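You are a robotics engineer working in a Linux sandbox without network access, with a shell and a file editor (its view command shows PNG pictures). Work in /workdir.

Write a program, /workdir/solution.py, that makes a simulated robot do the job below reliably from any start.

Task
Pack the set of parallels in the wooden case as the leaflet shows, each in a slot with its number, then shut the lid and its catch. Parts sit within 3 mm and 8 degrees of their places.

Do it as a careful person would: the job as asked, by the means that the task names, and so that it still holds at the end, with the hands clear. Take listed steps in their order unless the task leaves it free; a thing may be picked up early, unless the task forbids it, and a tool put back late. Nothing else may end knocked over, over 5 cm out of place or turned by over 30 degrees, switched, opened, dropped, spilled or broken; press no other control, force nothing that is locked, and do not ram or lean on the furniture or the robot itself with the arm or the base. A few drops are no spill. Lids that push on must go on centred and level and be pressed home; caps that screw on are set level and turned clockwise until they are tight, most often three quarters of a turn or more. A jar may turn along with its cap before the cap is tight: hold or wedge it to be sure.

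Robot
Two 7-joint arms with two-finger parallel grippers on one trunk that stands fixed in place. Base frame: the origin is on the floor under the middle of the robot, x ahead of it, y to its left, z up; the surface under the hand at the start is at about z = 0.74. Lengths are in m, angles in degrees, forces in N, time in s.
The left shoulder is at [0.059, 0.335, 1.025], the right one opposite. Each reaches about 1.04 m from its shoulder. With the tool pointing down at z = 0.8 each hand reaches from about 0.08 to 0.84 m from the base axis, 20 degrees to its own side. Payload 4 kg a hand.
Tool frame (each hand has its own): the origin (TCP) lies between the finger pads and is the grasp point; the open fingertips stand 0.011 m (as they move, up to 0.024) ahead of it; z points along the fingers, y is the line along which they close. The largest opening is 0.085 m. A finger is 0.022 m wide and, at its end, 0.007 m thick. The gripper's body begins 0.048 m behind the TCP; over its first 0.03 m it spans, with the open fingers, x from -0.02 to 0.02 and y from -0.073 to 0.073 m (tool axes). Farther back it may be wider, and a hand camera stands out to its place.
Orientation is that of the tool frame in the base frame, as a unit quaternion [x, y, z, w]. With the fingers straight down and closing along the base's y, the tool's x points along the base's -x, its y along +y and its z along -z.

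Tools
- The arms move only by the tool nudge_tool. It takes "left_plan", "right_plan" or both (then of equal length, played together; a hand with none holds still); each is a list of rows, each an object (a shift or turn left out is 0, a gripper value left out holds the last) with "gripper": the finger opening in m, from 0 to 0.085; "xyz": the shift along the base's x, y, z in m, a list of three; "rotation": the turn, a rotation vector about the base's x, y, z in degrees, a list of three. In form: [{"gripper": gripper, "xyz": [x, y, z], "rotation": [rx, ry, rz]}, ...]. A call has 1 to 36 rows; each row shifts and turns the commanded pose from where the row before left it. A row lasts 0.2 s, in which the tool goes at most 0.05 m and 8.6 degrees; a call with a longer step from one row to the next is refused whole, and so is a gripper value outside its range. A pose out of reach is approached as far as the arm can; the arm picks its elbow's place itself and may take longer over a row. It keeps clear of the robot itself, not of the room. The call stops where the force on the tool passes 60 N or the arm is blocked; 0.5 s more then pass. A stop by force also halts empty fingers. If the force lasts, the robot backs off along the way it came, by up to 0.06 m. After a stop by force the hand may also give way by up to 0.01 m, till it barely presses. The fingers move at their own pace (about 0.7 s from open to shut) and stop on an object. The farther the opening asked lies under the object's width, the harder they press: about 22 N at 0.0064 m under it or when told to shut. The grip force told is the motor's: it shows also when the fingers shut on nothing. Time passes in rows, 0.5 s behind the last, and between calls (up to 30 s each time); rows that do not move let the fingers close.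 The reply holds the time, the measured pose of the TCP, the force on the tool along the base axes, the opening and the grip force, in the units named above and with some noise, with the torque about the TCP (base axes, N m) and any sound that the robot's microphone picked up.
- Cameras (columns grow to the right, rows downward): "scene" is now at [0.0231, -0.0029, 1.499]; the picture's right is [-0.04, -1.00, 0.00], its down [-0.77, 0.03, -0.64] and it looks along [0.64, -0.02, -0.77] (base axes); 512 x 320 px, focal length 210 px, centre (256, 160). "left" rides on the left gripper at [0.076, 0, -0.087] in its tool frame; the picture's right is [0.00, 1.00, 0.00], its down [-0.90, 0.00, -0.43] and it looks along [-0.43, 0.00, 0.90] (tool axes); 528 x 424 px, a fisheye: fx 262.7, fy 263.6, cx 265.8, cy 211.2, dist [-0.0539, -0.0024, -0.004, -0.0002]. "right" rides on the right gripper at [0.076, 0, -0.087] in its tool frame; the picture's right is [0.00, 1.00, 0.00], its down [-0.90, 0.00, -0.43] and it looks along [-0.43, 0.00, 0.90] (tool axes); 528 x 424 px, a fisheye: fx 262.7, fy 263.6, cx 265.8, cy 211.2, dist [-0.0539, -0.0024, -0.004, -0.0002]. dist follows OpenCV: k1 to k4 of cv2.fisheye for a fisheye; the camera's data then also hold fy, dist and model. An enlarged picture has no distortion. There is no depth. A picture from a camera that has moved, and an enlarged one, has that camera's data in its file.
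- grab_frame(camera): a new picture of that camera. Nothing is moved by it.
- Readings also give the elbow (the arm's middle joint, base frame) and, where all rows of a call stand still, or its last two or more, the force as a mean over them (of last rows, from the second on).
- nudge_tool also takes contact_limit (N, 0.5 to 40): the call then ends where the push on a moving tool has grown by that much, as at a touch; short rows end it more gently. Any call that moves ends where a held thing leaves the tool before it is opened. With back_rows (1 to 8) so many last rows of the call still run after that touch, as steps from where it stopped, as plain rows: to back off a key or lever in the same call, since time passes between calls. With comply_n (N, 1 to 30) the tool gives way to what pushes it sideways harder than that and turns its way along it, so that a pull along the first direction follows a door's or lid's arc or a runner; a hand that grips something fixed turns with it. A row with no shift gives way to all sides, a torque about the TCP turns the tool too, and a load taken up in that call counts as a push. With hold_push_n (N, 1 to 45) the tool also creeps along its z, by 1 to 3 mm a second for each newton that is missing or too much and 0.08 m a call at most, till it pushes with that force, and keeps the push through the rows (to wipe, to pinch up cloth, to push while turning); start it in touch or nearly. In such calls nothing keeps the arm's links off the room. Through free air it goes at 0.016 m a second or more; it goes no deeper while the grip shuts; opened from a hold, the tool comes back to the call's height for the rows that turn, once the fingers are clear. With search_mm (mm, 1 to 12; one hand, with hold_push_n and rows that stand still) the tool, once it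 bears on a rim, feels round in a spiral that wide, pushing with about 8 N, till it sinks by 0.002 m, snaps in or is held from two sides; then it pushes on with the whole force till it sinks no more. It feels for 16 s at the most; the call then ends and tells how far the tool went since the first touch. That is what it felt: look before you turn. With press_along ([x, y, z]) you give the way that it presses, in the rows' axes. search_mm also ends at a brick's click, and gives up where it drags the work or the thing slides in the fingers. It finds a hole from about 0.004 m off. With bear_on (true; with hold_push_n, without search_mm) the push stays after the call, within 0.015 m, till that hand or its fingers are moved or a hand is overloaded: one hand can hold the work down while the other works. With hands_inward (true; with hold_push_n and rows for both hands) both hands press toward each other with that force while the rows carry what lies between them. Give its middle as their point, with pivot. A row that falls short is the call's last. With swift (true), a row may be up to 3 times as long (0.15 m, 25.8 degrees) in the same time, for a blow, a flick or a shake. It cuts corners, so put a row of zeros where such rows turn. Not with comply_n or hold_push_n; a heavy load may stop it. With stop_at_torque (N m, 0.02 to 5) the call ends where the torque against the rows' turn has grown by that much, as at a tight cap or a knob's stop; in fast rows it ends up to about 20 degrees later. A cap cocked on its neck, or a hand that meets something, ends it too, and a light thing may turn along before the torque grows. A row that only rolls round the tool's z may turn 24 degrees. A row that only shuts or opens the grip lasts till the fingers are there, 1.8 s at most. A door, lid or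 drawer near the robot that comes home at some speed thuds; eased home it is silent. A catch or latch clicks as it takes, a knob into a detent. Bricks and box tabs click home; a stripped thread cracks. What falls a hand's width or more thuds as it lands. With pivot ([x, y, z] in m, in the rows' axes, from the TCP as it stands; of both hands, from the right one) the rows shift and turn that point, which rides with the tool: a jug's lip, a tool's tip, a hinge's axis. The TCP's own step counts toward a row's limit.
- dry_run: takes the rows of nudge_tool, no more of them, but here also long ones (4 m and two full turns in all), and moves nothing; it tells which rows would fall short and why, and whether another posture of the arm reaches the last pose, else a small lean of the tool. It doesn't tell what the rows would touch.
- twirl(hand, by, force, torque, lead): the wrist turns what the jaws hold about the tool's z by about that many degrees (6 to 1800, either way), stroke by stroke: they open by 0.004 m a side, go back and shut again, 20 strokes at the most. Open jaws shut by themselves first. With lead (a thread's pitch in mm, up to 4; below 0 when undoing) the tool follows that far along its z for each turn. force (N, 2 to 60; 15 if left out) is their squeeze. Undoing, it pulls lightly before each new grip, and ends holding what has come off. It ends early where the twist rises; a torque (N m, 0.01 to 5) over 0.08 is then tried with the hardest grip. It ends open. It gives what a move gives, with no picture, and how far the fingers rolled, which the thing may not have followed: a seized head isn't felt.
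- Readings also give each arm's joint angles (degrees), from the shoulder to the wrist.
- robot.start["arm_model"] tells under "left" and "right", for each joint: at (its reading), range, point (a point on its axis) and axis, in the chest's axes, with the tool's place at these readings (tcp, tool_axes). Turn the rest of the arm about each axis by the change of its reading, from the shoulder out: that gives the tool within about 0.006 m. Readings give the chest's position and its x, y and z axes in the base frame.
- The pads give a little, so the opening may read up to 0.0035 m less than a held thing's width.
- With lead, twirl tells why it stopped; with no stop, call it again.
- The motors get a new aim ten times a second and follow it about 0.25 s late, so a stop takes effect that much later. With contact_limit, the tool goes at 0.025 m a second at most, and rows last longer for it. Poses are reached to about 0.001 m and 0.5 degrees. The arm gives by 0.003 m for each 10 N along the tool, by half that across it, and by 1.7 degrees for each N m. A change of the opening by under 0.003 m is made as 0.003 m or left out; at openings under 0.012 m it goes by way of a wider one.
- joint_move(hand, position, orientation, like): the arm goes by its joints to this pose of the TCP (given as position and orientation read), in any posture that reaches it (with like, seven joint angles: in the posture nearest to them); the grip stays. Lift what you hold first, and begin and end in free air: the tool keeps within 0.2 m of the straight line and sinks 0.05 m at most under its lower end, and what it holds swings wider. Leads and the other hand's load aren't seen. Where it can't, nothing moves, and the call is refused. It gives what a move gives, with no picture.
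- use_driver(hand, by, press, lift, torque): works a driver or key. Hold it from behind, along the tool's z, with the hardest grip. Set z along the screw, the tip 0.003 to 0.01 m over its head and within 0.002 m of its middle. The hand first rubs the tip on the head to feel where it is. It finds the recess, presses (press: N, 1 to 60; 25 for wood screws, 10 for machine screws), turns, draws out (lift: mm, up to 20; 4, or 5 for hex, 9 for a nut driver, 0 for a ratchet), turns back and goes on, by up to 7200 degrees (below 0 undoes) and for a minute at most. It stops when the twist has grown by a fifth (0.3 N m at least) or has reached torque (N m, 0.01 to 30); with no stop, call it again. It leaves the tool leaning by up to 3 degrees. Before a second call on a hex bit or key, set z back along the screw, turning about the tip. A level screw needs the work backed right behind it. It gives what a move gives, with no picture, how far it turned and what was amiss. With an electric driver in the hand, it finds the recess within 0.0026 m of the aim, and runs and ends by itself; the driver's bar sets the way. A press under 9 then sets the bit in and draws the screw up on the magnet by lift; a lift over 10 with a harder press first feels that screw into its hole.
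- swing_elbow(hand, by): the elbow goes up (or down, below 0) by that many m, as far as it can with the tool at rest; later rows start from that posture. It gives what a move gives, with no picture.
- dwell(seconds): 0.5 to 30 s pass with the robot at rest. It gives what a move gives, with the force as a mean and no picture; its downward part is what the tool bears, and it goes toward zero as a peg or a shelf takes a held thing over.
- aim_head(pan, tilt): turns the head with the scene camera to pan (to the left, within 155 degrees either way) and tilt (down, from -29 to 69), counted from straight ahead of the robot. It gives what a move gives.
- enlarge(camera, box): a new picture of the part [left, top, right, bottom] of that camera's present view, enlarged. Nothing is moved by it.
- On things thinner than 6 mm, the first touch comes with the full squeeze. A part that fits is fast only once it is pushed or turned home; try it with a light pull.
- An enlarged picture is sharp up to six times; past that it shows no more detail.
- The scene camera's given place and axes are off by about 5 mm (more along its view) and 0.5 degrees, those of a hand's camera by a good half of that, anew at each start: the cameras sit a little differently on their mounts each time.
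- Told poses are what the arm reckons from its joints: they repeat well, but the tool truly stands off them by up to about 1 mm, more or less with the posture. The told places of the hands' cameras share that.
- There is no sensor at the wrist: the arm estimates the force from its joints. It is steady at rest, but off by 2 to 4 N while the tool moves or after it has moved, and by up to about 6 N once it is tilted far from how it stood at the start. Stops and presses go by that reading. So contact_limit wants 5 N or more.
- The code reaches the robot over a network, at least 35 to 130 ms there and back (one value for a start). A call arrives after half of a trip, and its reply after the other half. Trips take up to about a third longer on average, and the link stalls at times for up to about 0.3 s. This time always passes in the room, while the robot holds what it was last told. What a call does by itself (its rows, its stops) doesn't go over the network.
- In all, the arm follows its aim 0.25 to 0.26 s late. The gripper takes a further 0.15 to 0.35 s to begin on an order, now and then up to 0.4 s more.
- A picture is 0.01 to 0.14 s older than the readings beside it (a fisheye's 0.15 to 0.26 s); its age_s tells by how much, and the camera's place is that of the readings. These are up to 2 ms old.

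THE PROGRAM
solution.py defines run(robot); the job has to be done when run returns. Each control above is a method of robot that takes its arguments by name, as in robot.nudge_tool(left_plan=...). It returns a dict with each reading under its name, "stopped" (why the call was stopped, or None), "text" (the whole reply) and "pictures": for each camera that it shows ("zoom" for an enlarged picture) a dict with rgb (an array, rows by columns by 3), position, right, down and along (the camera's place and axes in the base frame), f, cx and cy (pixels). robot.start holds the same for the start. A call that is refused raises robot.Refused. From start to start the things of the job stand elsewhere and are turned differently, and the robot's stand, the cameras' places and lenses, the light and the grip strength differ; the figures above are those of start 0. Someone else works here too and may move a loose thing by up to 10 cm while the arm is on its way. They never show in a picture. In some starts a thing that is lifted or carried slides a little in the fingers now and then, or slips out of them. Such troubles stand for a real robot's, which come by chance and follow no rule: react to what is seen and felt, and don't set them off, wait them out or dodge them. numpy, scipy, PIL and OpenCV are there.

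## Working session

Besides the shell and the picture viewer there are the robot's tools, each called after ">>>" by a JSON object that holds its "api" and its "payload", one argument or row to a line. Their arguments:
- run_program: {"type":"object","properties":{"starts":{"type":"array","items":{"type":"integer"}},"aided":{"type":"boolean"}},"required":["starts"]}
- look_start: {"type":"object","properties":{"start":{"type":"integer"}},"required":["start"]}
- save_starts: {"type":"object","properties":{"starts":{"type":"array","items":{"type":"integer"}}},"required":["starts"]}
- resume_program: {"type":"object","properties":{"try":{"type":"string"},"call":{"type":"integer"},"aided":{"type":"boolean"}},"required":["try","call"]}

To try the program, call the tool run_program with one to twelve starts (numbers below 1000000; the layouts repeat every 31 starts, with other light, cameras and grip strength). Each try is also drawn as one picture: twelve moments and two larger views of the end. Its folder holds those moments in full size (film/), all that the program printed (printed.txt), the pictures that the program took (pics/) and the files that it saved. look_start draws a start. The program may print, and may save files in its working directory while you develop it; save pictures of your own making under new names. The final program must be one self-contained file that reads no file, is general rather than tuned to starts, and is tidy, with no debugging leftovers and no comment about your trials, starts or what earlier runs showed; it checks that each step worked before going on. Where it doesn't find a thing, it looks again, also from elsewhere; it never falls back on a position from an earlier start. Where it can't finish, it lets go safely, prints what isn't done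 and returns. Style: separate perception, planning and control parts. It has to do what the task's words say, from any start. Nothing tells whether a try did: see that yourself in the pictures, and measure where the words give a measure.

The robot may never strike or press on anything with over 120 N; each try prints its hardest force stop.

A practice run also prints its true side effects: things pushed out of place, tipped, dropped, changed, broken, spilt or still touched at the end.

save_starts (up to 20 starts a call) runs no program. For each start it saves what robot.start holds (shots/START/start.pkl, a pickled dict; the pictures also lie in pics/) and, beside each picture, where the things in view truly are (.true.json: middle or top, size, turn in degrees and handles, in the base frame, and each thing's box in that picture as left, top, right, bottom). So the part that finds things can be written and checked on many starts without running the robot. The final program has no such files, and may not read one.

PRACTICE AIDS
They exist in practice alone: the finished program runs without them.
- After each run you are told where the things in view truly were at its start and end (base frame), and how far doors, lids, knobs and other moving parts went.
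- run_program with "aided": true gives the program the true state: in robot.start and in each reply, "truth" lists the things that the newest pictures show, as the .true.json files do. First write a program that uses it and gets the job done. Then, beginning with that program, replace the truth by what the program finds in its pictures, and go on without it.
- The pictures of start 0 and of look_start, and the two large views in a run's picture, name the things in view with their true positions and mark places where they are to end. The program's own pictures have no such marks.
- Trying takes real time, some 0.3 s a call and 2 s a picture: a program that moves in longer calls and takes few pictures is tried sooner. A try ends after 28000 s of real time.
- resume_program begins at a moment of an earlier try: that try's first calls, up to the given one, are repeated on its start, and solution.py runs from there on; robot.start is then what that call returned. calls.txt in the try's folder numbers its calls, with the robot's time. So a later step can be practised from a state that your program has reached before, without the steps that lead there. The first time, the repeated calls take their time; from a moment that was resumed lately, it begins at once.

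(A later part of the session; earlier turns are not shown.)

```bash
cd /workdir && grep "TROUBLE\|!!\|PUSH\|STOPPED" runs/038_*/log.txt | cut -c1-200; tail -n 3 runs/038_*/printed.txt | cut -c1-200; cat dev/chk.py | head -40
```

```text
runs/038_start270/log.txt: 829.5 v102 !! right None ['heard: click'] False [  3.8  72.4 -15.5  45.6 -29.   63.8  -0.7]
runs/038_start280/log.txt: 157.8 v022 TROUBLE the oilstone is not where it was
runs/038_start280/log.txt: 831.3 v109 !! right None ['heard: click'] False [  9.4  68.7  -4.1  45.6 -29.7  64.7  -8.6]
runs/038_start281/log.txt: 477.7 v065 !! right stopped in row 5 (right hand): the held thing left the tool; the commanded pose is now the measured one [] False [11.1 41.3 -8.  87.8  7.1 51.6 70. ]
runs/038_start281/log.txt: 479.1 v065 TROUBLE the 30 mm parallel slipped out of the fingers
runs/038_start281/log.txt: 803.8 v101 !! left None ['heard: thud'] False [ 23.4  63.2 -11.3  50.   19.1  51.2 -25.5]
runs/038_start281/log.txt: 821.1 v102 !! right None ['heard: click'] False [  6.2  71.4 -11.5  47.4 -34.6  57.2  -5.9]
runs/038_start282/log.txt: 857.8 v095 !! right None ['heard: click'] False [ 30.4  67.3  41.4  51.2 -52.6  69.8 -49.6]
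runs/038_start283/log.txt: 445.9 v064 !! left stopped in row 5 (left hand): the held thing left the tool; the commanded pose is now the measured one [] False [11.3 44.7 -9.6 76.7  7.5 59.2 63.1]
runs/038_start283/log.txt: 447.3 v064 TROUBLE the 38 mm parallel slipped out of the fingers
runs/038_start283/log.txt: 520.3 v073 TROUBLE the 38 mm parallel did not come between the fingers
runs/038_start283/log.txt: 882.6 v118 !! left stopped in row 5 (left hand): the held thing left the tool; the commanded pose is now the measured one [] False [  7.6  45.8  -0.8  83.1 -11.9  50.4  95. 
runs/038_start283/log.txt: 884.0 v118 TROUBLE the 18 mm parallel slipped out of the fingers
runs/038_start283/log.txt:1050.2 v132 !! right None ['heard: click'] False [ -3.2  72.7 -40.2  48.5   8.2  62.6 -19.8]
runs/038_start284/log.txt: 550.3 v062 !! left stopped in row 9 (left hand): the held thing left the tool; the commanded pose is now the measured one [] False [  8.3  62.8 -16.   42.2  20.9  72.5 -58.6
runs/038_start284/log.txt: 552.0 v062 TROUBLE the 30 mm parallel slipped out of the fingers
runs/038_start284/log.txt: 620.1 v070 PUSH behind [   3. -217.    0.] tool z [ 0.59 -0.57 -0.57] went [   4. -218.    0.] [ 2.3  1.6 -0.9]
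runs/038_start284/log.txt: 621.2 v070 TROUBLE the 30 mm parallel had to be pushed
runs/038_start284/log.txt: 965.3 v108 !! left None ['heard: click'] False [ 13.1  60.1  12.4  57.8 -20.2  63.5 -86.3]
runs/038_start285/log.txt: 843.6 v090 !! right None ['heard: click'] False [ 12.8  55.8   3.8  66.7 -12.6  56.3  83.7]
runs/038_start286/log.txt: 569.8 v066 !! left stopped in row 5 (left hand): the held thing left the tool; the commanded pose is now the measured one [] False [ 19.4  32.   15.1 112.7 -13.4  36.6 104.1
runs/038_start286/log.txt: 571.2 v066 TROUBLE the 26 mm parallel slipped out of the fingers
runs/038_start286/log.txt: 607.6 v071 !! left stopped in row 3 (left hand): the held thing left the tool; the commanded pose is now the measured one [] False [ -2.9  34.9 -10.9 108.5  10.8  37.4  76. 
runs/038_start286/log.txt: 608.9 v071 TROUBLE the 26 mm parallel slipped out of the fingers
runs/038_start286/log.txt: 681.2 v080 !! right stopped in row 8 (right hand): the held thing left the tool; the commanded pose is now the measured one [] False [ 27.9  54.2  23.1  62.6 -20.1  67.1  32
runs/038_start286/log.txt: 682.6 v080 TROUBLE the 26 mm parallel slipped out of the fingers
runs/038_start286/log.txt: 975.5 v106 !! right None ['heard: click'] False [16.4 50.3 -4.9 80.2 -3.8 45.9 61.3]
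runs/038_start287/log.txt: 137.8 v018 TROUBLE the oil bottle is not where it was
runs/038_start287/log.txt: 223.3 v026 PUSH behind [-127.  -74.    0.] tool z [ 0.71  0.41 -0.57] went [-118.  -68.    0.] [-0.5 -3.9 -0.8]
runs/038_start287/log.txt: 224.5 v026 TROUBLE the oilstone had to be pushed
runs/038_start287/log.txt: 957.2 v105 !! left None ['heard: click'] False [ 31.   64.4  27.6  55.5 -45.9  51.1 -58.8]
runs/038_start288/log.txt: 824.0 v090 !! left None ['heard: click'] False [12.5 49.5 -3.3 81.8 -6.5 45.6 71.5]
runs/038_start289/log.txt: 879.9 v095 !! left None ['heard: click'] False [ 31.3  67.   44.   52.5 -49.7  75.5 -71.5]
runs/038_start290/log.txt: 152.9 v022 TROUBLE the oilstone is not where it was
runs/038_start290/log.txt: 929.2 v099 !! left None ['heard: click'] False [ 21.8  54.7  16.   70.8 -24.3  57.6 -79.1]
==> runs/038_start270/printed.txt <==

==> runs/038_start280/printed.txt <==
Trouble: the oilstone is not where it was.

==> runs/038_start281/printed.txt <==
Trouble: the 30 mm parallel slipped out of the fingers.

==> runs/038_start282/printed.txt <==

==> runs/038_start283/printed.txt <==
Trouble: the 38 mm parallel slipped out of the fingers.
Trouble: the 38 mm parallel did not come between the fingers.
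Trouble: the 18 mm parallel slipped out of the fingers.

==> runs/038_start284/printed.txt <==
Trouble: the 30 mm parallel slipped out of the fingers.
Trouble: the 30 mm parallel had to be pushed.

==> runs/038_start285/printed.txt <==

==> runs/038_start286/printed.txt <==
Trouble: the 26 mm parallel slipped out of the fingers.
Trouble: the 26 mm parallel slipped out of the fingers.
Trouble: the 26 mm parallel slipped out of the fingers.

==> runs/038_start287/printed.txt <==
Trouble: the oil bottle is not where it was.
Trouble: the oilstone had to be pushed.

==> runs/038_start288/printed.txt <==

==> runs/038_start289/printed.txt <==

==> runs/038_start290/printed.txt <==
Trouble: the oilstone is not where it was.
# chk.py: stdin lines "name cx cy yaw  x y z  x y z ..." (mm) -> residuals of the plates in the case frame
import sys,numpy as np
from scipy.optimize import least_squares
for l in sys.stdin:
    w=l.split()
    if not w: continue
    v=np.array(w[1:],float); c=v[:3]; P=v[3:].reshape(-1,3); size=np.round((P[:,2]-760)*2)
    def res(x):
        a=np.radians(x[2]); q=(P[:,:2]-x[:2])@np.array([[np.cos(a),-np.sin(a)],[np.sin(a),np.cos(a)]])
        return q-np.c_[np.sign(q[:,0])*73.9,(size-32)/4*22+2.6]
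    x=least_squares(lambda x:np.r_[(res(x)[size<36]).ravel(),(x-c)*[1,1,1]],c).x
    r=res(x); o=np.argsort(-size)
    print(w[0],(x-c).round(1),' '.join(f'{size[k]:.0f}:{r[k,0]:.1f},{r[k,1]:.1f}' for k in o if size[k]>36 or np.hypot(*r[k])>1.5))
```

```bash
cd /workdir && cat src/10_see.py src/12_see_parts.py | head -c 29000
```

```text
# ======================================================================================
# Perception
# ======================================================================================
def hues(rgb):
    """How red and how blue colours are against their green."""
    rgb = np.log(np.asarray(rgb, np.float32) + 12)
    return rgb[..., [0, 2]] - rgb[..., 1:2]


def bench_tint(view):
    """The hue of the green bench top in a camera; all other hues are told from it.

    Of the hues that are common where the bench is, it is the least red and blue.
    """
    points = Patch(Frame.level(0.65, 0.0, TABLE_Z), (0.25, 0.45), 4 * MM).points
    rgb = view.colours(points)
    hue, ticks = hues(rgb[view.shows(points) & (rgb.max(axis=-1) > 45)]), np.arange(-0.9, 0.9, 0.02)
    counts = cv2.GaussianBlur(np.histogram2d(*hue.T, bins=ticks)[0], (0, 0), 1.5)
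    common = ticks[np.argwhere(counts > 0.15 * counts.max())] + 0.01
    tint = common[np.argmin(common @ [2, 1])]
    for _ in range(6):
        tint = np.median(hue[np.linalg.norm(hue - tint, axis=1) < 0.07], axis=0)
    return tint


class View:
    """One picture with its camera, which sits off its told place by the frame `mount`."""

    def __init__(self, picture, mount=None, tint=None, fingers=()):
        self.rgb = picture['rgb']
        axes = np.array([picture['right'], picture['down'], picture['along']]).T
        self.told = Frame(np.array(picture['position']), Rotation.from_matrix(axes).as_matrix())
        self.camera = self.told if mount is None else self.told @ mount
        self.focal = np.array([picture['f'], picture.get('fy', picture['f'])])
        self.centre = np.array([picture['cx'], picture['cy']]) - 0.5
        self.lens = picture['dist'] if picture.get('model') == 'fisheye' else None
        self.tint, self.fingers = tint, list(fingers)

    def pixels(self, seen):
        """The pixels of points given in the camera's frame."""
        if self.lens is None:
            return self.centre + self.focal * seen[..., :2] / np.maximum(seen[..., 2:], 1e-4)
        off = np.linalg.norm(seen[..., :2], axis=-1, keepdims=True) + 1e-9
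        angle = np.minimum(np.arctan2(off, seen[..., 2:]), 1.4)
        bent = angle * np.polyval(np.r_[self.lens[::-1], 1.0], angle ** 2)
        return self.centre + self.focal * bent * seen[..., :2] / off

    def project(self, points):
        return self.pixels(self.camera.local(points))

    def at_height(self, points, z):
        """Where the sight lines to the points pass at a height."""
        sight = points - self.camera.p
        return self.camera.p + sight * (z - self.camera.p[2]) / sight[..., 2:]

    def shows(self, points, screens=(), border=2):
        """Whether points lie in the picture, hidden neither by the fingers nor by the screens."""
        pixels, size = self.project(points), np.array(self.rgb.shape[1::-1])
        shown = np.all((pixels > border) & (pixels < size - 1 - border), axis=-1)
        for box in self.fingers + list(screens):
            shown &= ~box.hides(self.camera.p, points)
        return shown

    def sample(self, image, points):
        """An image of this view at a two-dimensional array of points; zero outside it."""
        return cv2.remap(image, self.project(points).astype(np.float32), None, cv2.INTER_LINEAR)

    def colours(self, points):
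        return self.sample(self.rgb.astype(np.float32), points)

    @cached_property
    def colour_names(self):
        """The name of each pixel's colour; 'glare' is a warm one too bright to tell how red it is."""
        rgb = cv2.GaussianBlur(self.rgb.astype(np.float32), (0, 0), 1.0)
        misses = np.linalg.norm(hues(rgb)[:, :, None] - self.tint - list(HUES.values()), axis=-1)
        names = np.array(list(HUES))[misses.argmin(axis=-1)]
        names[(names == 'wood') & (rgb[..., 0] > 245)] = 'glare'
        names[rgb.min(axis=-1) > 230] = 'steel'
        names[rgb.max(axis=-1) < 35] = 'black'
        return names

    def mask(self, colours):
        """An image that is 1 where the picture has one of the named colours."""
        return np.float32(np.isin(self.colour_names, colours))

    @cached_property
    def slopes(self):
        """The products xx, xy and yy of how the colours change along x and y of the picture."""
        rgb = cv2.GaussianBlur(np.log(self.rgb.astype(np.float32) + 25), (0, 0), 1.1)
        y, x = np.gradient(rgb, axis=(0, 1))
        return np.dstack([(a * b).mean(axis=-1) for a, b in ((x, x), (x, y), (y, y))])

    def edges(self, points, along):
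        """How clearly, from 0 to 1, an edge runs through the points in the given directions."""
        u, v = np.moveaxis(unit(self.project(points + MM * along) - self.project(points) + 1e-9), -1, 0)
        xx, xy, yy = np.moveaxis(self.sample(self.slopes, points), -1, 0)
        astray = np.clip(u * u * xx + 2 * u * v * xy + v * v * yy, 0, xx + yy)
        slope = np.maximum(np.sqrt(xx + yy - astray) - np.sqrt(astray), 0)
        return slope / (slope + 0.06)

    @cached_property
    def lines(self):
        """The long straight lines in an enlarged picture, each as the rays to its two ends."""
        finder, rgb = cv2.createLineSegmentDetector(cv2.LSD_REFINE_STD, 0.6), self.rgb.astype(np.float32)
        images = [90 * (brightness(rgb) - 2.7), 100 * (hues(cv2.blur(rgb, (3, 3)))[..., 0] + 1)]
        found = [finder.detect(np.clip(image, 0, 255).astype(np.uint8))[0] for image in images]
        ends = np.vstack([np.zeros((0, 1, 4))] + [f for f in found if f is not None]).reshape(-1, 2, 2)
        ends = ends[np.argsort(-np.linalg.norm(ends[:, 0] - ends[:, 1], axis=1))[:110]]
        return np.dstack([(ends - self.centre) / self.focal, np.ones(ends.shape[:2])]) @ self.camera.R.T


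class Patch:
    """A rectangle in a frame's xy plane, as a grid on which pictures are laid flat."""

    def __init__(self, frame, half, step):
        self.frame, self.step = frame, step
        self.count = np.round(np.array(half) / step).astype(int)
        x, y = np.meshgrid(*[np.arange(-n, n + 1) * step for n in self.count])
        self.xy = np.stack([x, y], axis=-1)
        self.points = frame(np.stack([x, y, 0 * x], axis=-1))

    def point(self, column, row):
        return self.frame(np.r_[(np.array([column, row]) - self.count) * self.step, 0.0])


def brightness(rgb):
    return np.log(rgb.mean(axis=-1) + 12.0).astype(np.float32)


def peak(scores):
    """The height of a score map's peak, and its column and row to a fraction of a cell."""
    row, column = np.unravel_index(np.argmax(scores), scores.shape)
    place = []
    for line, k in ((scores[row], column), (scores[:, column], row)):
        inner = 0 < k < len(line) - 1
        bend = 2 * line[k] - line[k - 1] - line[k + 1] if inner else 0.0
        place.append(k + (0.5 * (line[k + 1] - line[k - 1]) / bend if bend > 0 else 0.0))
    return scores[row, column], place


def spread(mask, cells):
    return cv2.dilate(mask.astype(np.uint8), np.ones((2 * cells + 1,) * 2, np.uint8)) > 0


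# ---- fitting outlines -----------------------------------------------------------------
# An outline is an array of [point, direction of the edge there], in a thing's own frame.
def trace(lines, count):
    """The outline along some straight lines, each given by its two ends."""
    start, end = np.array(lines, float).swapaxes(0, 1)
    along = unit(end - start)
    points = np.linspace(start + MM * along, end - MM * along, count, axis=1)
    return np.stack(np.broadcast_arrays(points, along[:, None]), axis=2).reshape(-1, 2, 3)


def sides(corners):
    return list(zip(corners, np.roll(corners, 1, axis=0)))


def rectangle(x, y):
    return np.array([[x, y, 0], [-x, y, 0], [-x, -y, 0], [x, -y, 0]])


def climb(score, size):
    """The best of a few numbers between -3 and 3, by differential evolution from zero."""
    random = np.random.default_rng(0)
    xs = np.clip(random.normal(0, 1.3, (1500, size)), -3, 3) * (random.random((1500, size)) < 0.6)
    scores = score(xs)
    for step in 0.4 * 0.78 ** np.arange(18):
        best = np.argsort(-scores)[:40]
        a, b, c = xs[random.choice(best, (3, 350))]
        young = np.where(random.random(a.shape) < 0.7, a, b) + random.random((350, 1)) ** 2 * (b - c)
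        young = np.clip(young + random.normal(0, step, a.shape) * (random.random(a.shape) < 0.5), -3, 3)
        xs, scores = np.vstack([xs[best], young]), np.r_[scores[best], score(young)]
    return xs[np.argmax(scores)]


def fit_outline(views, outlines, frame, freedom, screens=()):
    """The frame near the given one that lays the outlines on the pictures' edges.

    `freedom` says how far it is likely off: three shifts and three turns in its own axes.
    Also returned is how clearly each point of the outlines then shows.
    """
    outlines = [o[view.shows(frame(o[:, 0]), screens)] for view, o in zip(views, outlines)]
    if min(len(o) for o in outlines) < 8:
        return frame, np.zeros(1)

    def support(xs):
        origins = frame(xs[:, None, :3] * freedom[:3])
        axes = (frame.R @ turn(xs[:, 3:] * freedom[3:])).transpose(0, 2, 1)
        return np.hstack([view.edges(origins + o[:, 0] @ axes, o[:, 1] @ axes)
                          for view, o in zip(views, outlines)])

    x = climb(lambda xs: support(xs).mean(axis=1) - 0.015 * np.log1p(xs ** 2).sum(axis=1), 6)
    fitted = frame @ Frame(x[:3] * freedom[:3], turn(x[3:] * freedom[3:]))
    log(fit=(outlines, fitted, support(x[None])[0]))
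    return fitted, support(x[None])[0]


def leeway(x, y, z, roll, pitch, yaw):
    """A freedom for a fit, from millimetres and degrees."""
    return np.array([x * MM, y * MM, z * MM, roll * DEG, pitch * DEG, yaw * DEG])


# ---- the case -------------------------------------------------------------------------
def case_patterns(step, packed, eye):
    """The open case as an eye over it sees it: the shades of its insert, and where it is warm."""
    fine = Patch(Frame(np.zeros(3)), (CASE_HALF + 10 * MM) // step * step, step / 4)
    x, y = np.abs(fine.xy[..., 0]), fine.xy[..., 1]
    shade = np.ones(x.shape, np.float32)
    for slot_y in SLOT_Y.values():
        shade[(np.abs(x - SLOT_X) < 24 * MM) & (np.abs(y - slot_y + 8.3 * MM) < 2.8 * MM)] = 0.8
        shade[(np.abs(x - SLOT_X) < SLOT_LENGTH / 2) & (np.abs(y - slot_y) < SLOT_WIDTH / 2)] = 0
    shade[(x < POCKET_SIZE[0] / 2) & (np.abs(y - POCKET_Y) < POCKET_SIZE[1] / 2)] = 0
    shade[np.hypot(x, y - HOLE_Y) < HOLE_RADIUS] = 0
    warm = np.float32((x < CASE_HALF[0]) & (y > -CASE_HALF[1]) & (np.abs(fine.xy) > INSERT_HALF).any(axis=-1))
    for part in packed:
        sights = part.kind.box(part.kind.seat(part.seat)).points() - eye
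        cells = ((eye - sights * eye[2] / sights[:, 2:])[:, :2] / fine.step + fine.count).astype(np.int32)
        image, value = (shade, 1.8) if 'steel' in part.kind.colours else (warm, 1.0)
        cv2.fillConvexPoly(shade, cv2.convexHull(cells), 1.0)
        cv2.fillConvexPoly(image, cv2.convexHull(cells[1::2].copy()), value)
    return [cv2.GaussianBlur(pattern, (0, 0), 2.5)[::4, ::4] for pattern in (shade, warm)]


def match_case(view, around, half, yaws, step, packed=()):
    """The best place for the open case near a frame, and how well it fits (up to 1)."""
    shade, wood = case_patterns(step, packed, around.local(view.camera.p))
    inner = (slice(int(20 * MM / step), -int(20 * MM / step)),) * 2
    patch = Patch(around, (half, half), step)
    rgb = view.colours(patch.points)
    light, warmth = brightness(rgb), np.log((rgb[..., 0] + 12) / (rgb[..., 2] + 12))
    flat = np.dstack([np.clip(light - cv2.GaussianBlur(light, (0, 0), 20 * MM / step), -0.6, 0.3),
                      np.clip(warmth - view.tint[0] + view.tint[1], 0.4, 0.8)]).astype(np.float32)
    noise = np.random.default_rng(0).normal(0, 0.01, flat.shape).astype(np.float32)
    middle, best = tuple(patch.count.astype(float)), (-1.0, None)
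    for yaw in yaws:
        turned = noise + cv2.warpAffine(flat, cv2.getRotationMatrix2D(middle, yaw / DEG, 1),
                                        light.shape, borderValue=(0.0, 0.4))
        score, place = peak(cv2.matchTemplate(turned[inner][..., 0], shade[inner], cv2.TM_CCOEFF_NORMED)
                            + cv2.matchTemplate(turned[..., 1], wood, cv2.TM_CCOEFF_NORMED))
        if score / 2 > best[0]:
            shift = (np.array(place) + np.array(wood.shape[::-1]) // 2 - patch.count) * step
            best = score / 2, around @ Frame.level(0, 0, 0, yaw) @ Frame(np.r_[shift, 0.0])
    return best


def find_case(view, packed=()):
    """The open case, with some parts packed in it, anywhere under the camera; or None."""
    below = Frame(np.r_[view.camera.p[:2], INSERT_Z])
    _, rough = match_case(view, below, 0.47, np.arange(0, 360, 3) * DEG, 3 * MM, packed)
    yaws = [side + k * DEG for side in (0, np.pi) for k in range(-3, 4)]
    score, case = match_case(view, rough, 0.2, yaws, 1.5 * MM, packed)
    log(score=score)
    return case if score > 0.4 else None


def case_outline():
    """The printed triangles, with two points on each side, and the border of the insert."""
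    width, height = ARROW_SIZE
    arrow = np.array([[-width / 2, -height / 3, 0], [width / 2, -height / 3, 0], [0, 2 * height / 3, 0]])
    return np.vstack([trace(sides(place + arrow), 5).reshape(3, 5, 2, 3)[:, 1::2].reshape(-1, 2, 3)
                      for place in ARROWS] + [trace(sides(rectangle(*INSERT_HALF)), 20)])


def refine_case(view, case, near, screens, calibrated=True):
    """The case's frame to a few tenths of a millimetre around a point of it, or None."""
    about = Frame(case.local(near) * [1, 1, 0])
    outline = case_outline() - [about.p, np.zeros(3)]
    level = Frame(np.r_[case.p[:2], INSERT_Z], case.R)
    freedom = leeway(2, 2, 0.4, 0, 0, 0.6) if calibrated else leeway(2, 2, 3, 0.3, 0.3, 0.6)
    fitted, support = fit_outline([view], [outline], level @ about, freedom, screens)
    return fitted @ about.inverse() if np.sum(support > 0.2) >= max(20, 0.78 * len(support)) else None


def refine_shut_case(view, case):
    """The case's frame by the top of its shut lid, or None if the lid is not seen to be shut."""
    outline = trace(sides(rectangle(*CASE_HALF) + LID_DEPTH * UP), 30)
    fitted, support = fit_outline([view], [outline], case, leeway(3, 3, 0.5, 0, 0, 1))
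    log('  shut', show(case.inverse() @ fitted), len(support), np.mean(support > 0.3))
    return fitted if np.sum(support > 0.3) >= max(30, 0.7 * len(support)) else None


def find_arrows(view, case, search):
    """Which of the insert's printed triangles show near their places, and at which pixels."""
    step, (width, height) = 0.2 * MM, ARROW_SIZE
    fine = Patch(Frame(np.zeros(3)), (4.6 * MM, 4.8 * MM), step / 4)
    rise = fine.xy[..., 1] / height + 1 / 3 + 0.1
    inside = (rise > 0) & (np.abs(fine.xy[..., 0]) < width / 2 * (1 - rise))
    pattern = cv2.GaussianBlur(np.float32(~inside), (0, 0), 6)[::4, ::4]
    mask = np.float32(spread(inside, 16) & (rise < 0.95))[::4, ::4]
    lift = np.array([0.0, 0.1 * height, 0.0])
    found, pixels = [], []
    for k in np.flatnonzero(view.shows(case(ARROWS), border=12)):
        patch = Patch(case @ Frame(ARROWS[k] + lift), fine.count * fine.step + search, step)
        flat = view.colours(patch.points).mean(axis=-1)
        scores = cv2.matchTemplate(flat, pattern, cv2.TM_CCOEFF_NORMED, mask=mask)
        score, place = peak(np.nan_to_num(scores, nan=0.0, posinf=0.0, neginf=0.0))
        if score > 0.82 and 0 < min(place) and max(place) < len(scores) - 1:
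            middle = patch.point(*(place + np.array(pattern.shape[::-1]) // 2))
            found.append(k)
            pixels.append(view.project(middle - case.R @ lift))
    return np.array(found, int), np.array(pixels).reshape(-1, 2)


def fit_mount(views, cases):
    """How a hand's camera sits off its told place, from views of the case at several turns."""
    arrows = [find_arrows(view, case, 1.5 * MM) for view, case in zip(views, cases)]
    doubt = np.concatenate([[3 * MM] * 3, [0.3 * DEG] * 3, [0.1] * 3,
                            np.tile([0.5 * MM] * 3 + [0.08 * DEG] * 3, len(views))])

    def frames(x):
        x = x * doubt
        case = Frame.level(*cases[0].p[:2] + x[6:8], INSERT_Z, cases[0].yaw + x[8])
        strays = [Frame(stray[:3], turn(stray[3:])) for stray in x[9:].reshape(-1, 6)]
        return Frame(x[:3], turn(x[3:6])), case, strays

    def misses(x):
        mount, case, strays = frames(x)
        seen = [view.pixels((view.told @ stray @ mount).local(case(ARROWS[found]))) - pixels
                for view, stray, (found, pixels) in zip(views, strays, arrows)]
        return np.r_[np.concatenate(seen).ravel() / 0.3, x]

    return frames(least_squares(misses, np.zeros(len(doubt))).x)[:2]


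# ---- the bench and the loose parts ----------------------------------------------------
def blobs(mask, least):
    count, labels, stats, _ = cv2.connectedComponentsWithStats(mask.astype(np.uint8))
    return [labels == k for k in range(1, count) if stats[k, cv2.CC_STAT_AREA] >= least]


def footprint(points):
    """The least level rectangle around some points: its frame, length and width."""
    middle, spans, angle = cv2.minAreaRect(points[:, :2].astype(np.float32))
    yaw = wrap((angle + (90 if spans[0] < spans[1] else 0)) * DEG, np.pi)
    return Frame.level(*middle, points[0, 2], yaw), max(spans), min(spans)


def blanked(view, image, boxes):
    """A copy of an image of a view, with zeros where the boxes and the fingers show."""
    image = image.copy()
    for box in list(boxes) + view.fingers:
        pixels = np.clip(view.project(box.points(0.03)), -2000, 2000).astype(np.int32)
        cv2.fillConvexPoly(image, cv2.convexHull(pixels), 0)
    return image


class BenchMap:
    """A picture laid flat on the bench, without the parts of it that some boxes take up."""

    def __init__(self, view, screens):
        self.view = view
        self.patch = Patch(Frame.level(0.67, 0.0, TABLE_Z), (0.42, 0.66), 1.5 * MM)
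        rgb = view.colours(self.patch.points)
        clear = blanked(view, np.ones(view.rgb.shape[:2], np.float32), screens)
        self.seen = (view.sample(clear, self.patch.points) > 0.5) & (rgb.max(axis=-1) > 45)
        self.red, self.blue = np.moveaxis(cv2.blur(hues(rgb), (2, 2)) - view.tint, -1, 0)
        self.green = self.seen & (np.hypot(self.red, self.blue) < 0.13)
        self.light = brightness(rgb) - np.median(brightness(rgb)[self.green])

    def racks(self):
        """The blue racks on the green, each with a mark for how well it shows."""
        blue = ~spread(~spread(self.seen & (self.blue > 0.45), 8), 8)
        for blob in blobs(blue, 4000):
            top = self.view.at_height(self.patch.points[blob], TABLE_Z + RACK_SIZE[2])
            frame, length, width = footprint(top)
            miss = abs(length - RACK_SIZE[0]) + abs(width - RACK_SIZE[1])
            around = spread(blob, 10) & ~spread(blob, 4) & self.seen & (self.blue < 0.4)
            if miss < 0.06 and self.green[around].sum() > 0.4 * around.sum():
                sight = frame.p - self.view.camera.p
                yield 1 - 10 * miss + 0.3 * np.linalg.norm(sight[:2]) / sight[2], frame

    def top(self):
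        """Points of the bench that show green."""
        return self.patch.points[~spread(~self.green, 4)][:, :2]

    def leaflet(self, bench):
        """The foot of the leaflet on the bench: its length and a frame at its right end; or None."""
        paper = self.seen & (self.light > 0.25) & (np.hypot(self.red - 0.35, self.blue - 0.08) < 0.2)
        paper &= bench.distance(self.patch.points) < 0
        paper = ~spread(~spread(spread(~spread(~paper, 3), 3), 6), 6)
        sheets = blobs(paper, 2500)
        if not sheets:
            return None
        feet = []
        for axes in (Frame.level(0.0, 0.0, 0.0, yaw * DEG) for yaw in range(-15, 16)):
            points = axes.local(self.patch.points[max(sheets, key=np.sum)])
            feet.append((points[points[:, 0] < points[:, 0].min() + 10 * MM], axes))
        foot, axes = max(feet, key=lambda foot: len(foot[0]))
        return np.ptp(foot[:, 1]), axes @ Frame(foot.min(axis=0))


def block_outline(kind, height, eye):
    """The edges of a block that an eye sees; the face that looks at it counts the most."""
    half, faces = np.r_[kind.size[:2], height] / 2 - kind.bevel, []
    for axis, sign in itertools.product(range(3), (1, -1)):
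        spans = np.delete(np.diag(half), axis, axis=0)
        centre = sign * half[axis] * np.eye(3)[axis] - height / 2 * UP
        sight = unit(eye - centre)
        u, v = spans - np.outer(spans @ sight, sight)
        breadth = 2 * np.linalg.norm(np.cross(u, v)) / max(np.linalg.norm(u), np.linalg.norm(v))
        if sign * sight[axis] > 0 and breadth > 1.5 * MM:
            faces.append((sign * sight[axis], sides(centre + rectangle(1, 1)[:, :2] @ spans)))
    lines = {}
    for rank, (_, edges) in enumerate(sorted(faces, key=lambda face: -face[0])):
        for a, b in edges:
            lines.setdefault(tuple((a + b).round(6)), trace([(a, b)], 4 if rank else 12))
    return np.vstack(list(lines.values()))


def bottle_outline(height, eye):
    """The rims and the flanks of the oil bottle that an eye sees."""
    cap, body = BOTTLE.top[0] / 2, BOTTLE.size[0] / 2
    outward = np.array([heading(a * DEG) for a in range(0, 360, 15)])
    parts = []
    for radius, depth, whole in ((cap, 0, eye[2] > 0), (cap, CAP_HEIGHT, False),
                                 (body, BOTTLE_SHOULDER, eye[2] > 0), (body, height, eye[2] < -height)):
        rim = np.stack([radius * outward - depth * UP, np.cross(UP, outward)], axis=1)
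        parts.append(rim[whole | (outward @ eye > radius)])
    if np.linalg.norm(eye[:2]) > 0.3 * np.linalg.norm(eye):
        across = unit(np.cross(UP, eye))
        parts.append(trace([(s * r * across - a * UP, s * r * across - b * UP) for s in (1, -1)
                            for r, a, b in ((cap, 0, CAP_HEIGHT), (body, BOTTLE_SHOULDER, height))], 5))
    return np.vstack(parts)


def fit_part(views, kind, frame, freedom, screens=(), sunk=0.0):
    """A part's frame near the given one, and how clearly it shows there, from 0 to 1.

    The freedom counts in level axes, x heading the way of the part's.
    """
    level, height = Frame.level(*frame.p, frame.yaw), kind.height - sunk
    tilt, eyes = level.inverse() @ frame, [frame.local(view.camera.p) for view in views]
    outlines = [bottle_outline(height, eye) if kind.is_round else block_outline(kind, height, eye)
                for eye in eyes]
    fitted, support = fit_outline(views, [o @ tilt.R.T for o in outlines], level, freedom, screens)
    return fitted @ tilt, support.mean()


def fit_held(view, kind, frame):
    """The frame of a part in the fingers: as it was gripped, slid down or, seldom, turned."""
    pads, fits = [box.grown(1.3 * MM) for box in view.fingers[::3]], []
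    for drop, freedom, doubt in ((0, leeway(0.8, 0.4, 0.3, 0, 0.15, 0.2), 0.0),
                                 (5, leeway(0.8, 0.4, 1.4, 0, 0.15, 0.2), 0.04),
                                 (3, leeway(2.0, 0.4, 2.5, 0, 3.0, 0.2), 0.15)):
        fitted, clear = fit_part([view], kind, frame.shifted(-drop * MM * UP), freedom, pads)
        fits.append((clear - doubt, fitted))
    log('  held', [(round(c, 2), show(frame.inverse() @ f)) for c, f in fits])
    clear, fitted = max(fits, key=lambda fit: fit[0])
    return fitted if clear > 0.3 else frame


def tipped(kind, seat, side):
    """The frame of a parallel that leans to one side as far as its slot lets it."""
    return seat.turned(side * SLOT_LEAN * seat.R[:, 0], seat((3 * MM - kind.height) * UP))


def find_at_seat(view, kind, seat, screens):
    """The seat if a part shows upright in it; its frame if it leans or is on the rim; else None."""
    lying, fits = [(seat, 0.6, 0.0), (seat.shifted(RECESS_DEPTH * UP), 1.5, 0.0)], []
    for end in () if kind.is_round else (-1, 1):
        foot = seat([end * kind.size[0] / 2, 0.0, -kind.height])
        tilted = seat.turned(end * RECESS_DEPTH / kind.size[0] * seat.R[:, 1], foot)
        lying.append((tilted.shifted(-end * 3 * MM * seat.R[:, 0]), 2.0, 0.0))
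        if kind.height * np.tan(SLOT_LEAN) > kind.size[1]:
            lying.append((tipped(kind, seat, end), 0.6, 0.1))
    for frame, along, doubt in lying:
        freedom = leeway(along, 0.7, 0.3, 0, 0.1, 0.3)
        fitted, clear = fit_part([view], kind, frame, freedom, screens, RECESS_DEPTH)
        fits.append((clear - doubt, seat if frame is seat else fitted))
    log('  seated', np.round([fit[0] for fit in fits], 2))
    clear, frame = max(fits, key=lambda fit: fit[0])
    return frame if clear > 0.38 else None


def find_parallels(view, rack):
    """For each parallel that stands across a rack, its frame and clearness if of each size."""
    kind, step = PARALLELS[34], 0.5 * MM
    around = Frame.level(*rack.p[:2], RACK_FLOOR_Z + kind.height, rack.yaw + np.pi / 2)
    fine = Patch(around, np.array(kind.top) / 2 + 4 * MM, step)
    pattern = np.float32((np.abs(fine.xy) < np.array(kind.top) / 2).all(axis=-1))
    places = Patch(around, (12 * MM, RACK_SIZE[0] / 2 + 10 * MM), step)
    flat = view.colours(Patch(around, (fine.count + places.count) * step, step).points).mean(axis=-1)
    scores = cv2.matchTemplate(flat, cv2.GaussianBlur(pattern, (0, 0), 1.0), cv2.TM_CCOEFF_NORMED)
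    outline, found = trace(sides(rectangle(*np.array(kind.top) / 2)), 12), []
    while scores.max() > 0.45:
        _, (column, row) = peak(scores)
        scores[max(int(row) - 20, 0):int(row) + 21] = 0
        fits = []
        for kind in PARALLELS.values():
            top = Frame(view.at_height(places.point(column, row), RACK_FLOOR_Z + kind.height), around.R)
            frame, support = fit_outline([view], [outline], top, leeway(2, 0.6, 0, 0, 0, 0.7))
            fits.append((frame, support.mean()))
        if max(clear for _, clear in fits) > 0.45:
            found.append(fits)
    return found


def name_parallels(found):
    """The parts that best explain such fits, with at most a pair of each size."""
    clear = np.array([[clear for _, clear in fits] for fits in found]).reshape(-1, len(SIZES))
    rows, columns = linear_sum_assignment(np.repeat(clear, 2, axis=1), maximize=True)
    return [Part(PARALLELS[SIZES[k]], found[row][k][0]) for row, k in zip(rows, columns // 2)]


# ---- searching for a part that may lie anyhow -----------------------------------------
def sightings(view, kind, top, screens):
    """Points of the bench where a wide picture has the colour of a kind, with the areas."""
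    beyond = np.array([-15 if 'steel' in kind.colours else 45, -15]) * MM    # the floor is grey too
    height = kind.height / 2 if kind.is_round else 10 * MM
    patch = Patch(Frame(np.r_[top.frame.p[:2], TABLE_Z + height]), top.half[:2] + beyond, 1.5 * MM)
    mask = view.sample(blanked(view, view.mask(kind.colours), screens), patch.points) > 0.5
    for blob in blobs(spread(mask, 3), 100):
        solid = blob & ~spread(~mask, 1)
        if solid.sum() > 5:
            yield patch.points[solid].mean(axis=0), (blob & mask).sum() * patch.step ** 2


def frame_along(origin, x):
    """A frame with a given x axis and a level y axis."""
    y = unit(np.cross(UP, x) + 1e-9)
    return Frame(origin, np.array([x, y, np.cross(x, y)]).T)


def gaps(points, boxes):
    return np.min([box.distance(points) for box in boxes], axis=0)


def block_edges(half, step):
    """Points along the twelve edges of a block, and for each the axis along which it runs."""
    points, runs = [], []
    for run, signs in itertools.product(range(3), itertools.product((-1, 1), repeat=2)):
        ticks = np.linspace(-1, 1, int(2 * half[run] / step) + 2)[1:-1]
        points += [np.insert(np.array(signs, float), run, tick) * half for tick in ticks]
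        runs += [run] * len(ticks)
    return np.array(points), np.array(runs)


class Clues:
    """An enlarged picture, with what the known things hide in it and which edges they explain."""

    def __init__(self, view, fixtures, parts):
        self.view, size = view, np.array(view.rgb.shape[1::-1])
        grid = np.dstack(np.meshgrid(*[np.arange(1, count, 3) for count in size]))
        rays = unit(np.dstack([(grid - view.centre) / view.focal, np.ones(grid.shape[:2])])) @ view.camera.R.T
        boxes = [part.box() for part in parts]
        depth = np.min([box.entry(view.camera.p, rays) for box in fixtures + boxes + view.fingers], axis=0)
        self.depth = cv2.resize(np.float32(np.minimum(depth, 2)), size, interpolation=cv2.INTER_NEAREST)
        known = np.zeros(size[::-1], bool)
        for box in boxes:
            points = box.frame(block_edges(box.half, MM)[0])
            pixels = view.project(points[self.open(points[None])[0]])
            columns, rows = pixels.round().clip(0, size - 1).astype(int).T
            known[rows, columns] = True
        self.fresh = 
```

```bash
cd /workdir && tail -n 25 runs/038_start281/log.txt | cut -c1-220; cat src/60_close.py
```

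```text
 721.5 v096   held [(0.69, [0.5, 0.3, 0.4, 0.0, 0.0, -0.0]), (0.61, [-0.4, 0.3, -0.8, 0.0, 0.1, -0.0]), (0.55, [0.6, 0.3, -0.3, 0.0, 0.9, -0.0])]
 723.2 v096   stage True [-0.4, 0.1, 0.7, -0.0, -0.3, -0.2] [-0.2  0.6 -0.3]
 724.4 v096   stage True [-0.3, 0.0, -0.4, -0.0, -0.3, -0.2] [-0.6  0.1 -0.4]
 727.0 v096   stage True [0.8, -0.0, 0.4, 0.1, 0.4, 0.2] [-1.3  2.3  0.5]
 728.8 v096   seat [1.5, -0.0, 0.1, 0.2, 0.1, 0.1] [-5.   4.1 11.6]
 735.3 v097   case [-0.1, 0.4, 0.0, 0.0, 0.0, -0.0]
 735.3 v097   seated [0.64 0.29 0.41 0.38]
 743.4 v098 TAKE 18 mm parallel right [0.5, 0.0, -0.1, 0.0, -0.0, 0.1] 0.77 cost 1.64 grip [-4.2, 0.0, 17.0]
 747.2 v098   pinch 0.004 [1.5 0.4 0.2]
 752.4 v099   case [-0.6, 1.0, 0.0, 0.0, 0.0, 0.2]
 752.4 v099   held [(0.69, [0.5, 0.2, 0.1, -0.0, 0.0, -0.0]), (0.63, [-0.3, 0.1, -0.8, 0.0, 0.0, 0.0]), (0.58, [2.6, 0.1, -0.3, 0.0, 3.3, 0.0])]
 755.4 v100   case [0.0, 0.1, -0.0, 0.0, 0.0, 0.1]
 755.4 v100   held [(0.74, [0.5, 0.1, 0.1, -0.0, 0.0, -0.0]), (0.69, [-0.3, 0.1, -0.8, -0.0, 0.0, -0.0]), (0.6, [0.5, 0.0, -1.2, -0.0, 1.9, -0.0])]
 757.2 v100   stage True [0.1, -0.3, -0.8, 0.2, 0.3, -0.4] [1.4 0.  0.3]
 758.4 v100   stage True [-0.1, -0.3, 0.4, -0.1, -0.2, 0.1] [1.8 0.3 0.4]
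 761.0 v100   stage True [-0.2, 0.2, 0.4, 0.1, 0.3, 0.2] [1.2 0.3 1. ]
 762.8 v100   seat [1.3, -0.1, 0.2, 0.1, 0.2, 0.1] [-2.9 -1.8 12.5]
 769.3 v101   case [-0.2, 0.4, -0.0, 0.0, 0.0, 0.1]
 769.3 v101   seated [0.63 0.32 0.4  0.43]
 781.1 v101   pinch 0.026 [-1.5 -2.5  0.4]
 802.0 v101   lid [-2.3, -0.4, -2.1, 0.0, -2.0, 0.1] [-8.8  1.7  2.2] 0.026
 803.8 v101 !! left None ['heard: thud'] False [ 23.4  63.2 -11.3  50.   19.1  51.2 -25.5]
 808.3 v102   shut [0.8, -1.3, 0.2, 0.0, 0.0, -0.3] 114 0.9649122807017544
 821.1 v102 !! right None ['heard: click'] False [  6.2  71.4 -11.5  47.4 -34.6  57.2  -5.9]
 821.1 v102   catch [3.8, -0.1, -0.9, -0.0, 0.5, 0.2] [ 9.3  0.5 -2.8] 1
class Job(Packer):
    """The whole job, with the work on the case itself."""

    def draw_case_near(self):
        """Brings the case within easy reach, taking a new hold if it has not come all the way."""
        for spare in [20 * MM] + 5 * [5 * MM]:
            legs = plan_case_shifts(self.reaches, self.bench, spare)
            move = plan_drag(self.reaches, self.bench, sum(legs)) if legs else None
            log('DRAG', legs, move and move.cost)
            if move is None:
                return
            self.drag_case(move, legs)

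    def drag_case(self, move, legs):
        """Slides the case by the seated oilstone, a little at a time, for as long as it is seen to follow."""
        bench, arm, start = self.bench, self.arm_of(move.reach), self.bench.case
        self.grasp(arm, move)
        hold, arm.load, twist = start.inverse() @ arm.tool, None, 0.0
        bench.parts.append(move.part)
        for shift in drag_stages(legs):
            before, tool = arm.tool.p, start.shifted(shift) @ hold
            free = arm.steer([tool.turned(twist * UP, tool.p)], 0.025, rest=1, contact_limit=25)
            bench.place_case(bench.case.shifted((arm.tool.p - before) * [1, 1, 0]))
            _, found = self.measure_case(arm, move.part.box().points())
            log('  leg', show(start.shifted(shift).inverse() @ bench.case), ((bench.case.local(arm.tool.p) - hold.p) / MM).round(1), round(twist / DEG, 1), arm.read('wrist_force'))
            if not (free and found and np.linalg.norm(bench.case.local(arm.tool.p) - hold.p) < 7 * MM):
                break
            twist = np.clip(twist + 0.6 * wrap(start.yaw - bench.case.yaw), -6 * DEG, 6 * DEG)
        arm.follow([frame_pose(bench.case @ hold, arm.aim[3])], 0.025)
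        arm.release(move.grip.opening)
        arm.shift(LIFT * UP)
        self.inspect(arm, move.part)

    def lower_lid(self):
        """Pinches the hasp by its edges, and eases the lid down by it."""
        bench, plan = self.bench, plan_lid(self.reaches, self.bench)
        if plan is None:
            raise Trouble('the lid is out of reach')
        arm, tools = self.arm_of(plan[0]), plan[1]
        back = -35 * MM * tools[0].R[:, 2]
        arm.travel(arm.reach.pose(tools[0].shifted(back)), bench.boxes(), HASP_GAP, rest=1)
        if not (arm.steer(tools[:1], rest=1, contact_limit=10) and arm.pinch(HASP_WIDTH)):
            arm.release(HASP_GAP)
            arm.shift(back)
            raise Trouble('the hasp did not come between the fingers')
        arm.sweep(tools[1:], contact_limit=20)
        log('  lid', show(tools[-1].inverse() @ arm.tool), arm.read('wrist_force'), arm.read('grip_width'))
        arm.release(HASP_GAP)
        arm.shift(bench.case.R @ np.array([0, -12, 80]) * MM)

    def shut_lid(self):
        bench = self.bench
        for _ in range(3):
            with attempt():
                self.lower_lid()
            if self.see_lid_shut():
                return
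            self.find_case_again(self.nearest_arm(bench.case.p))
        raise Trouble('the lid could not be shut')

    def see_lid_shut(self):
        """Looks whether the lid lies on the case, and measures the case by it."""
        bench, top = self.bench, self.bench.case.shifted(LID_DEPTH * UP)
        bench.lid = LID_OPEN
        arm = min(self.arms, key=lambda arm: level_distance(arm.aim, top.p))
        for view in self.close_views(arm, top(1.1 * rectangle(*CASE_HALF)), eyes_over(top.p, 0.28)):
            case = refine_shut_case(view, bench.case)
            if case is not None:
                bench.lid = 0.0
                bench.place_case(case)
                return True
        return False

    def shut_catch(self):
        """Folds the hasp down with the fingertips, and presses it home till it clicks."""
        for _ in range(3):
            plan = plan_catch(self.reaches, self.bench)
            if plan is None:
                raise Trouble('the catch is out of reach')
            arm, tools = self.arm_of(plan[0]), plan[1]
            arm.travel(arm.reach.pose(tools[0].shifted(20 * MM * UP)), self.bench.boxes(), 0.0, rest=1)
            clicks = arm.clicks
            arm.sweep(tools, contact_limit=15)
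            log('  catch', show(tools[-1].inverse() @ arm.tool), arm.read('wrist_force'), arm.clicks - clicks)
            arm.shift(-20 * MM * self.bench.case.R[:, 1])
            arm.shift(80 * MM * UP)
            if arm.clicks > clicks:
                return
            self.see_lid_shut()
        raise Trouble('the catch did not click')

    def pack_tools(self):
        """Packs the oilstone and the oil bottle, and brings the case within reach."""
        if go_straight(self.reaches, self.bench, BOTTLE):
            with attempt():
                self.pack(BOTTLE)
        for _ in range(3):
            with attempt():
                self.pack(STONE)
                self.draw_case_near()
                return self.pack(BOTTLE)

    def pack_parallels(self):
        """Packs them from the tallest on; a part that can't be had waits till the others are gone."""
        for kind in [*PARALLELS.values(), *ALL_KINDS, *ALL_KINDS]:
            with attempt():
                self.pack(kind)
        left = [kind.name for kind in ALL_KINDS if self.bench.free_seats(kind)]
        if left:
            raise Trouble(f'there is an empty place for: {", ".join(left)}')

    def stand_clear(self):
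        self.empty_hands()
        for arm in self.arms:
            self.rest(arm)


def run(robot):
    job = Job(robot)
    log(job=job)
    steps = [('finding the case and the parts', job.survey),
             ('packing the oilstone and the oil bottle', job.pack_tools),
             ('packing the parts', job.pack_parallels),
             ('shutting the lid', job.shut_lid),
             ('shutting the catch', job.shut_catch)]
    try:
        while steps:
            steps[0][1]()
            steps.pop(0)
    except (Hopeless, Trouble, robot.Refused) as trouble:
        print(f'Stopped: {trouble}. Not done: {"; ".join(name for name, _ in steps)}.')
        log('STOPPED', trouble)
    try:
        if job.bench is not None:
            job.stand_clear()
    except (Trouble, robot.Refused) as trouble:
        print(f'The hands are not at rest: {trouble}.')
```

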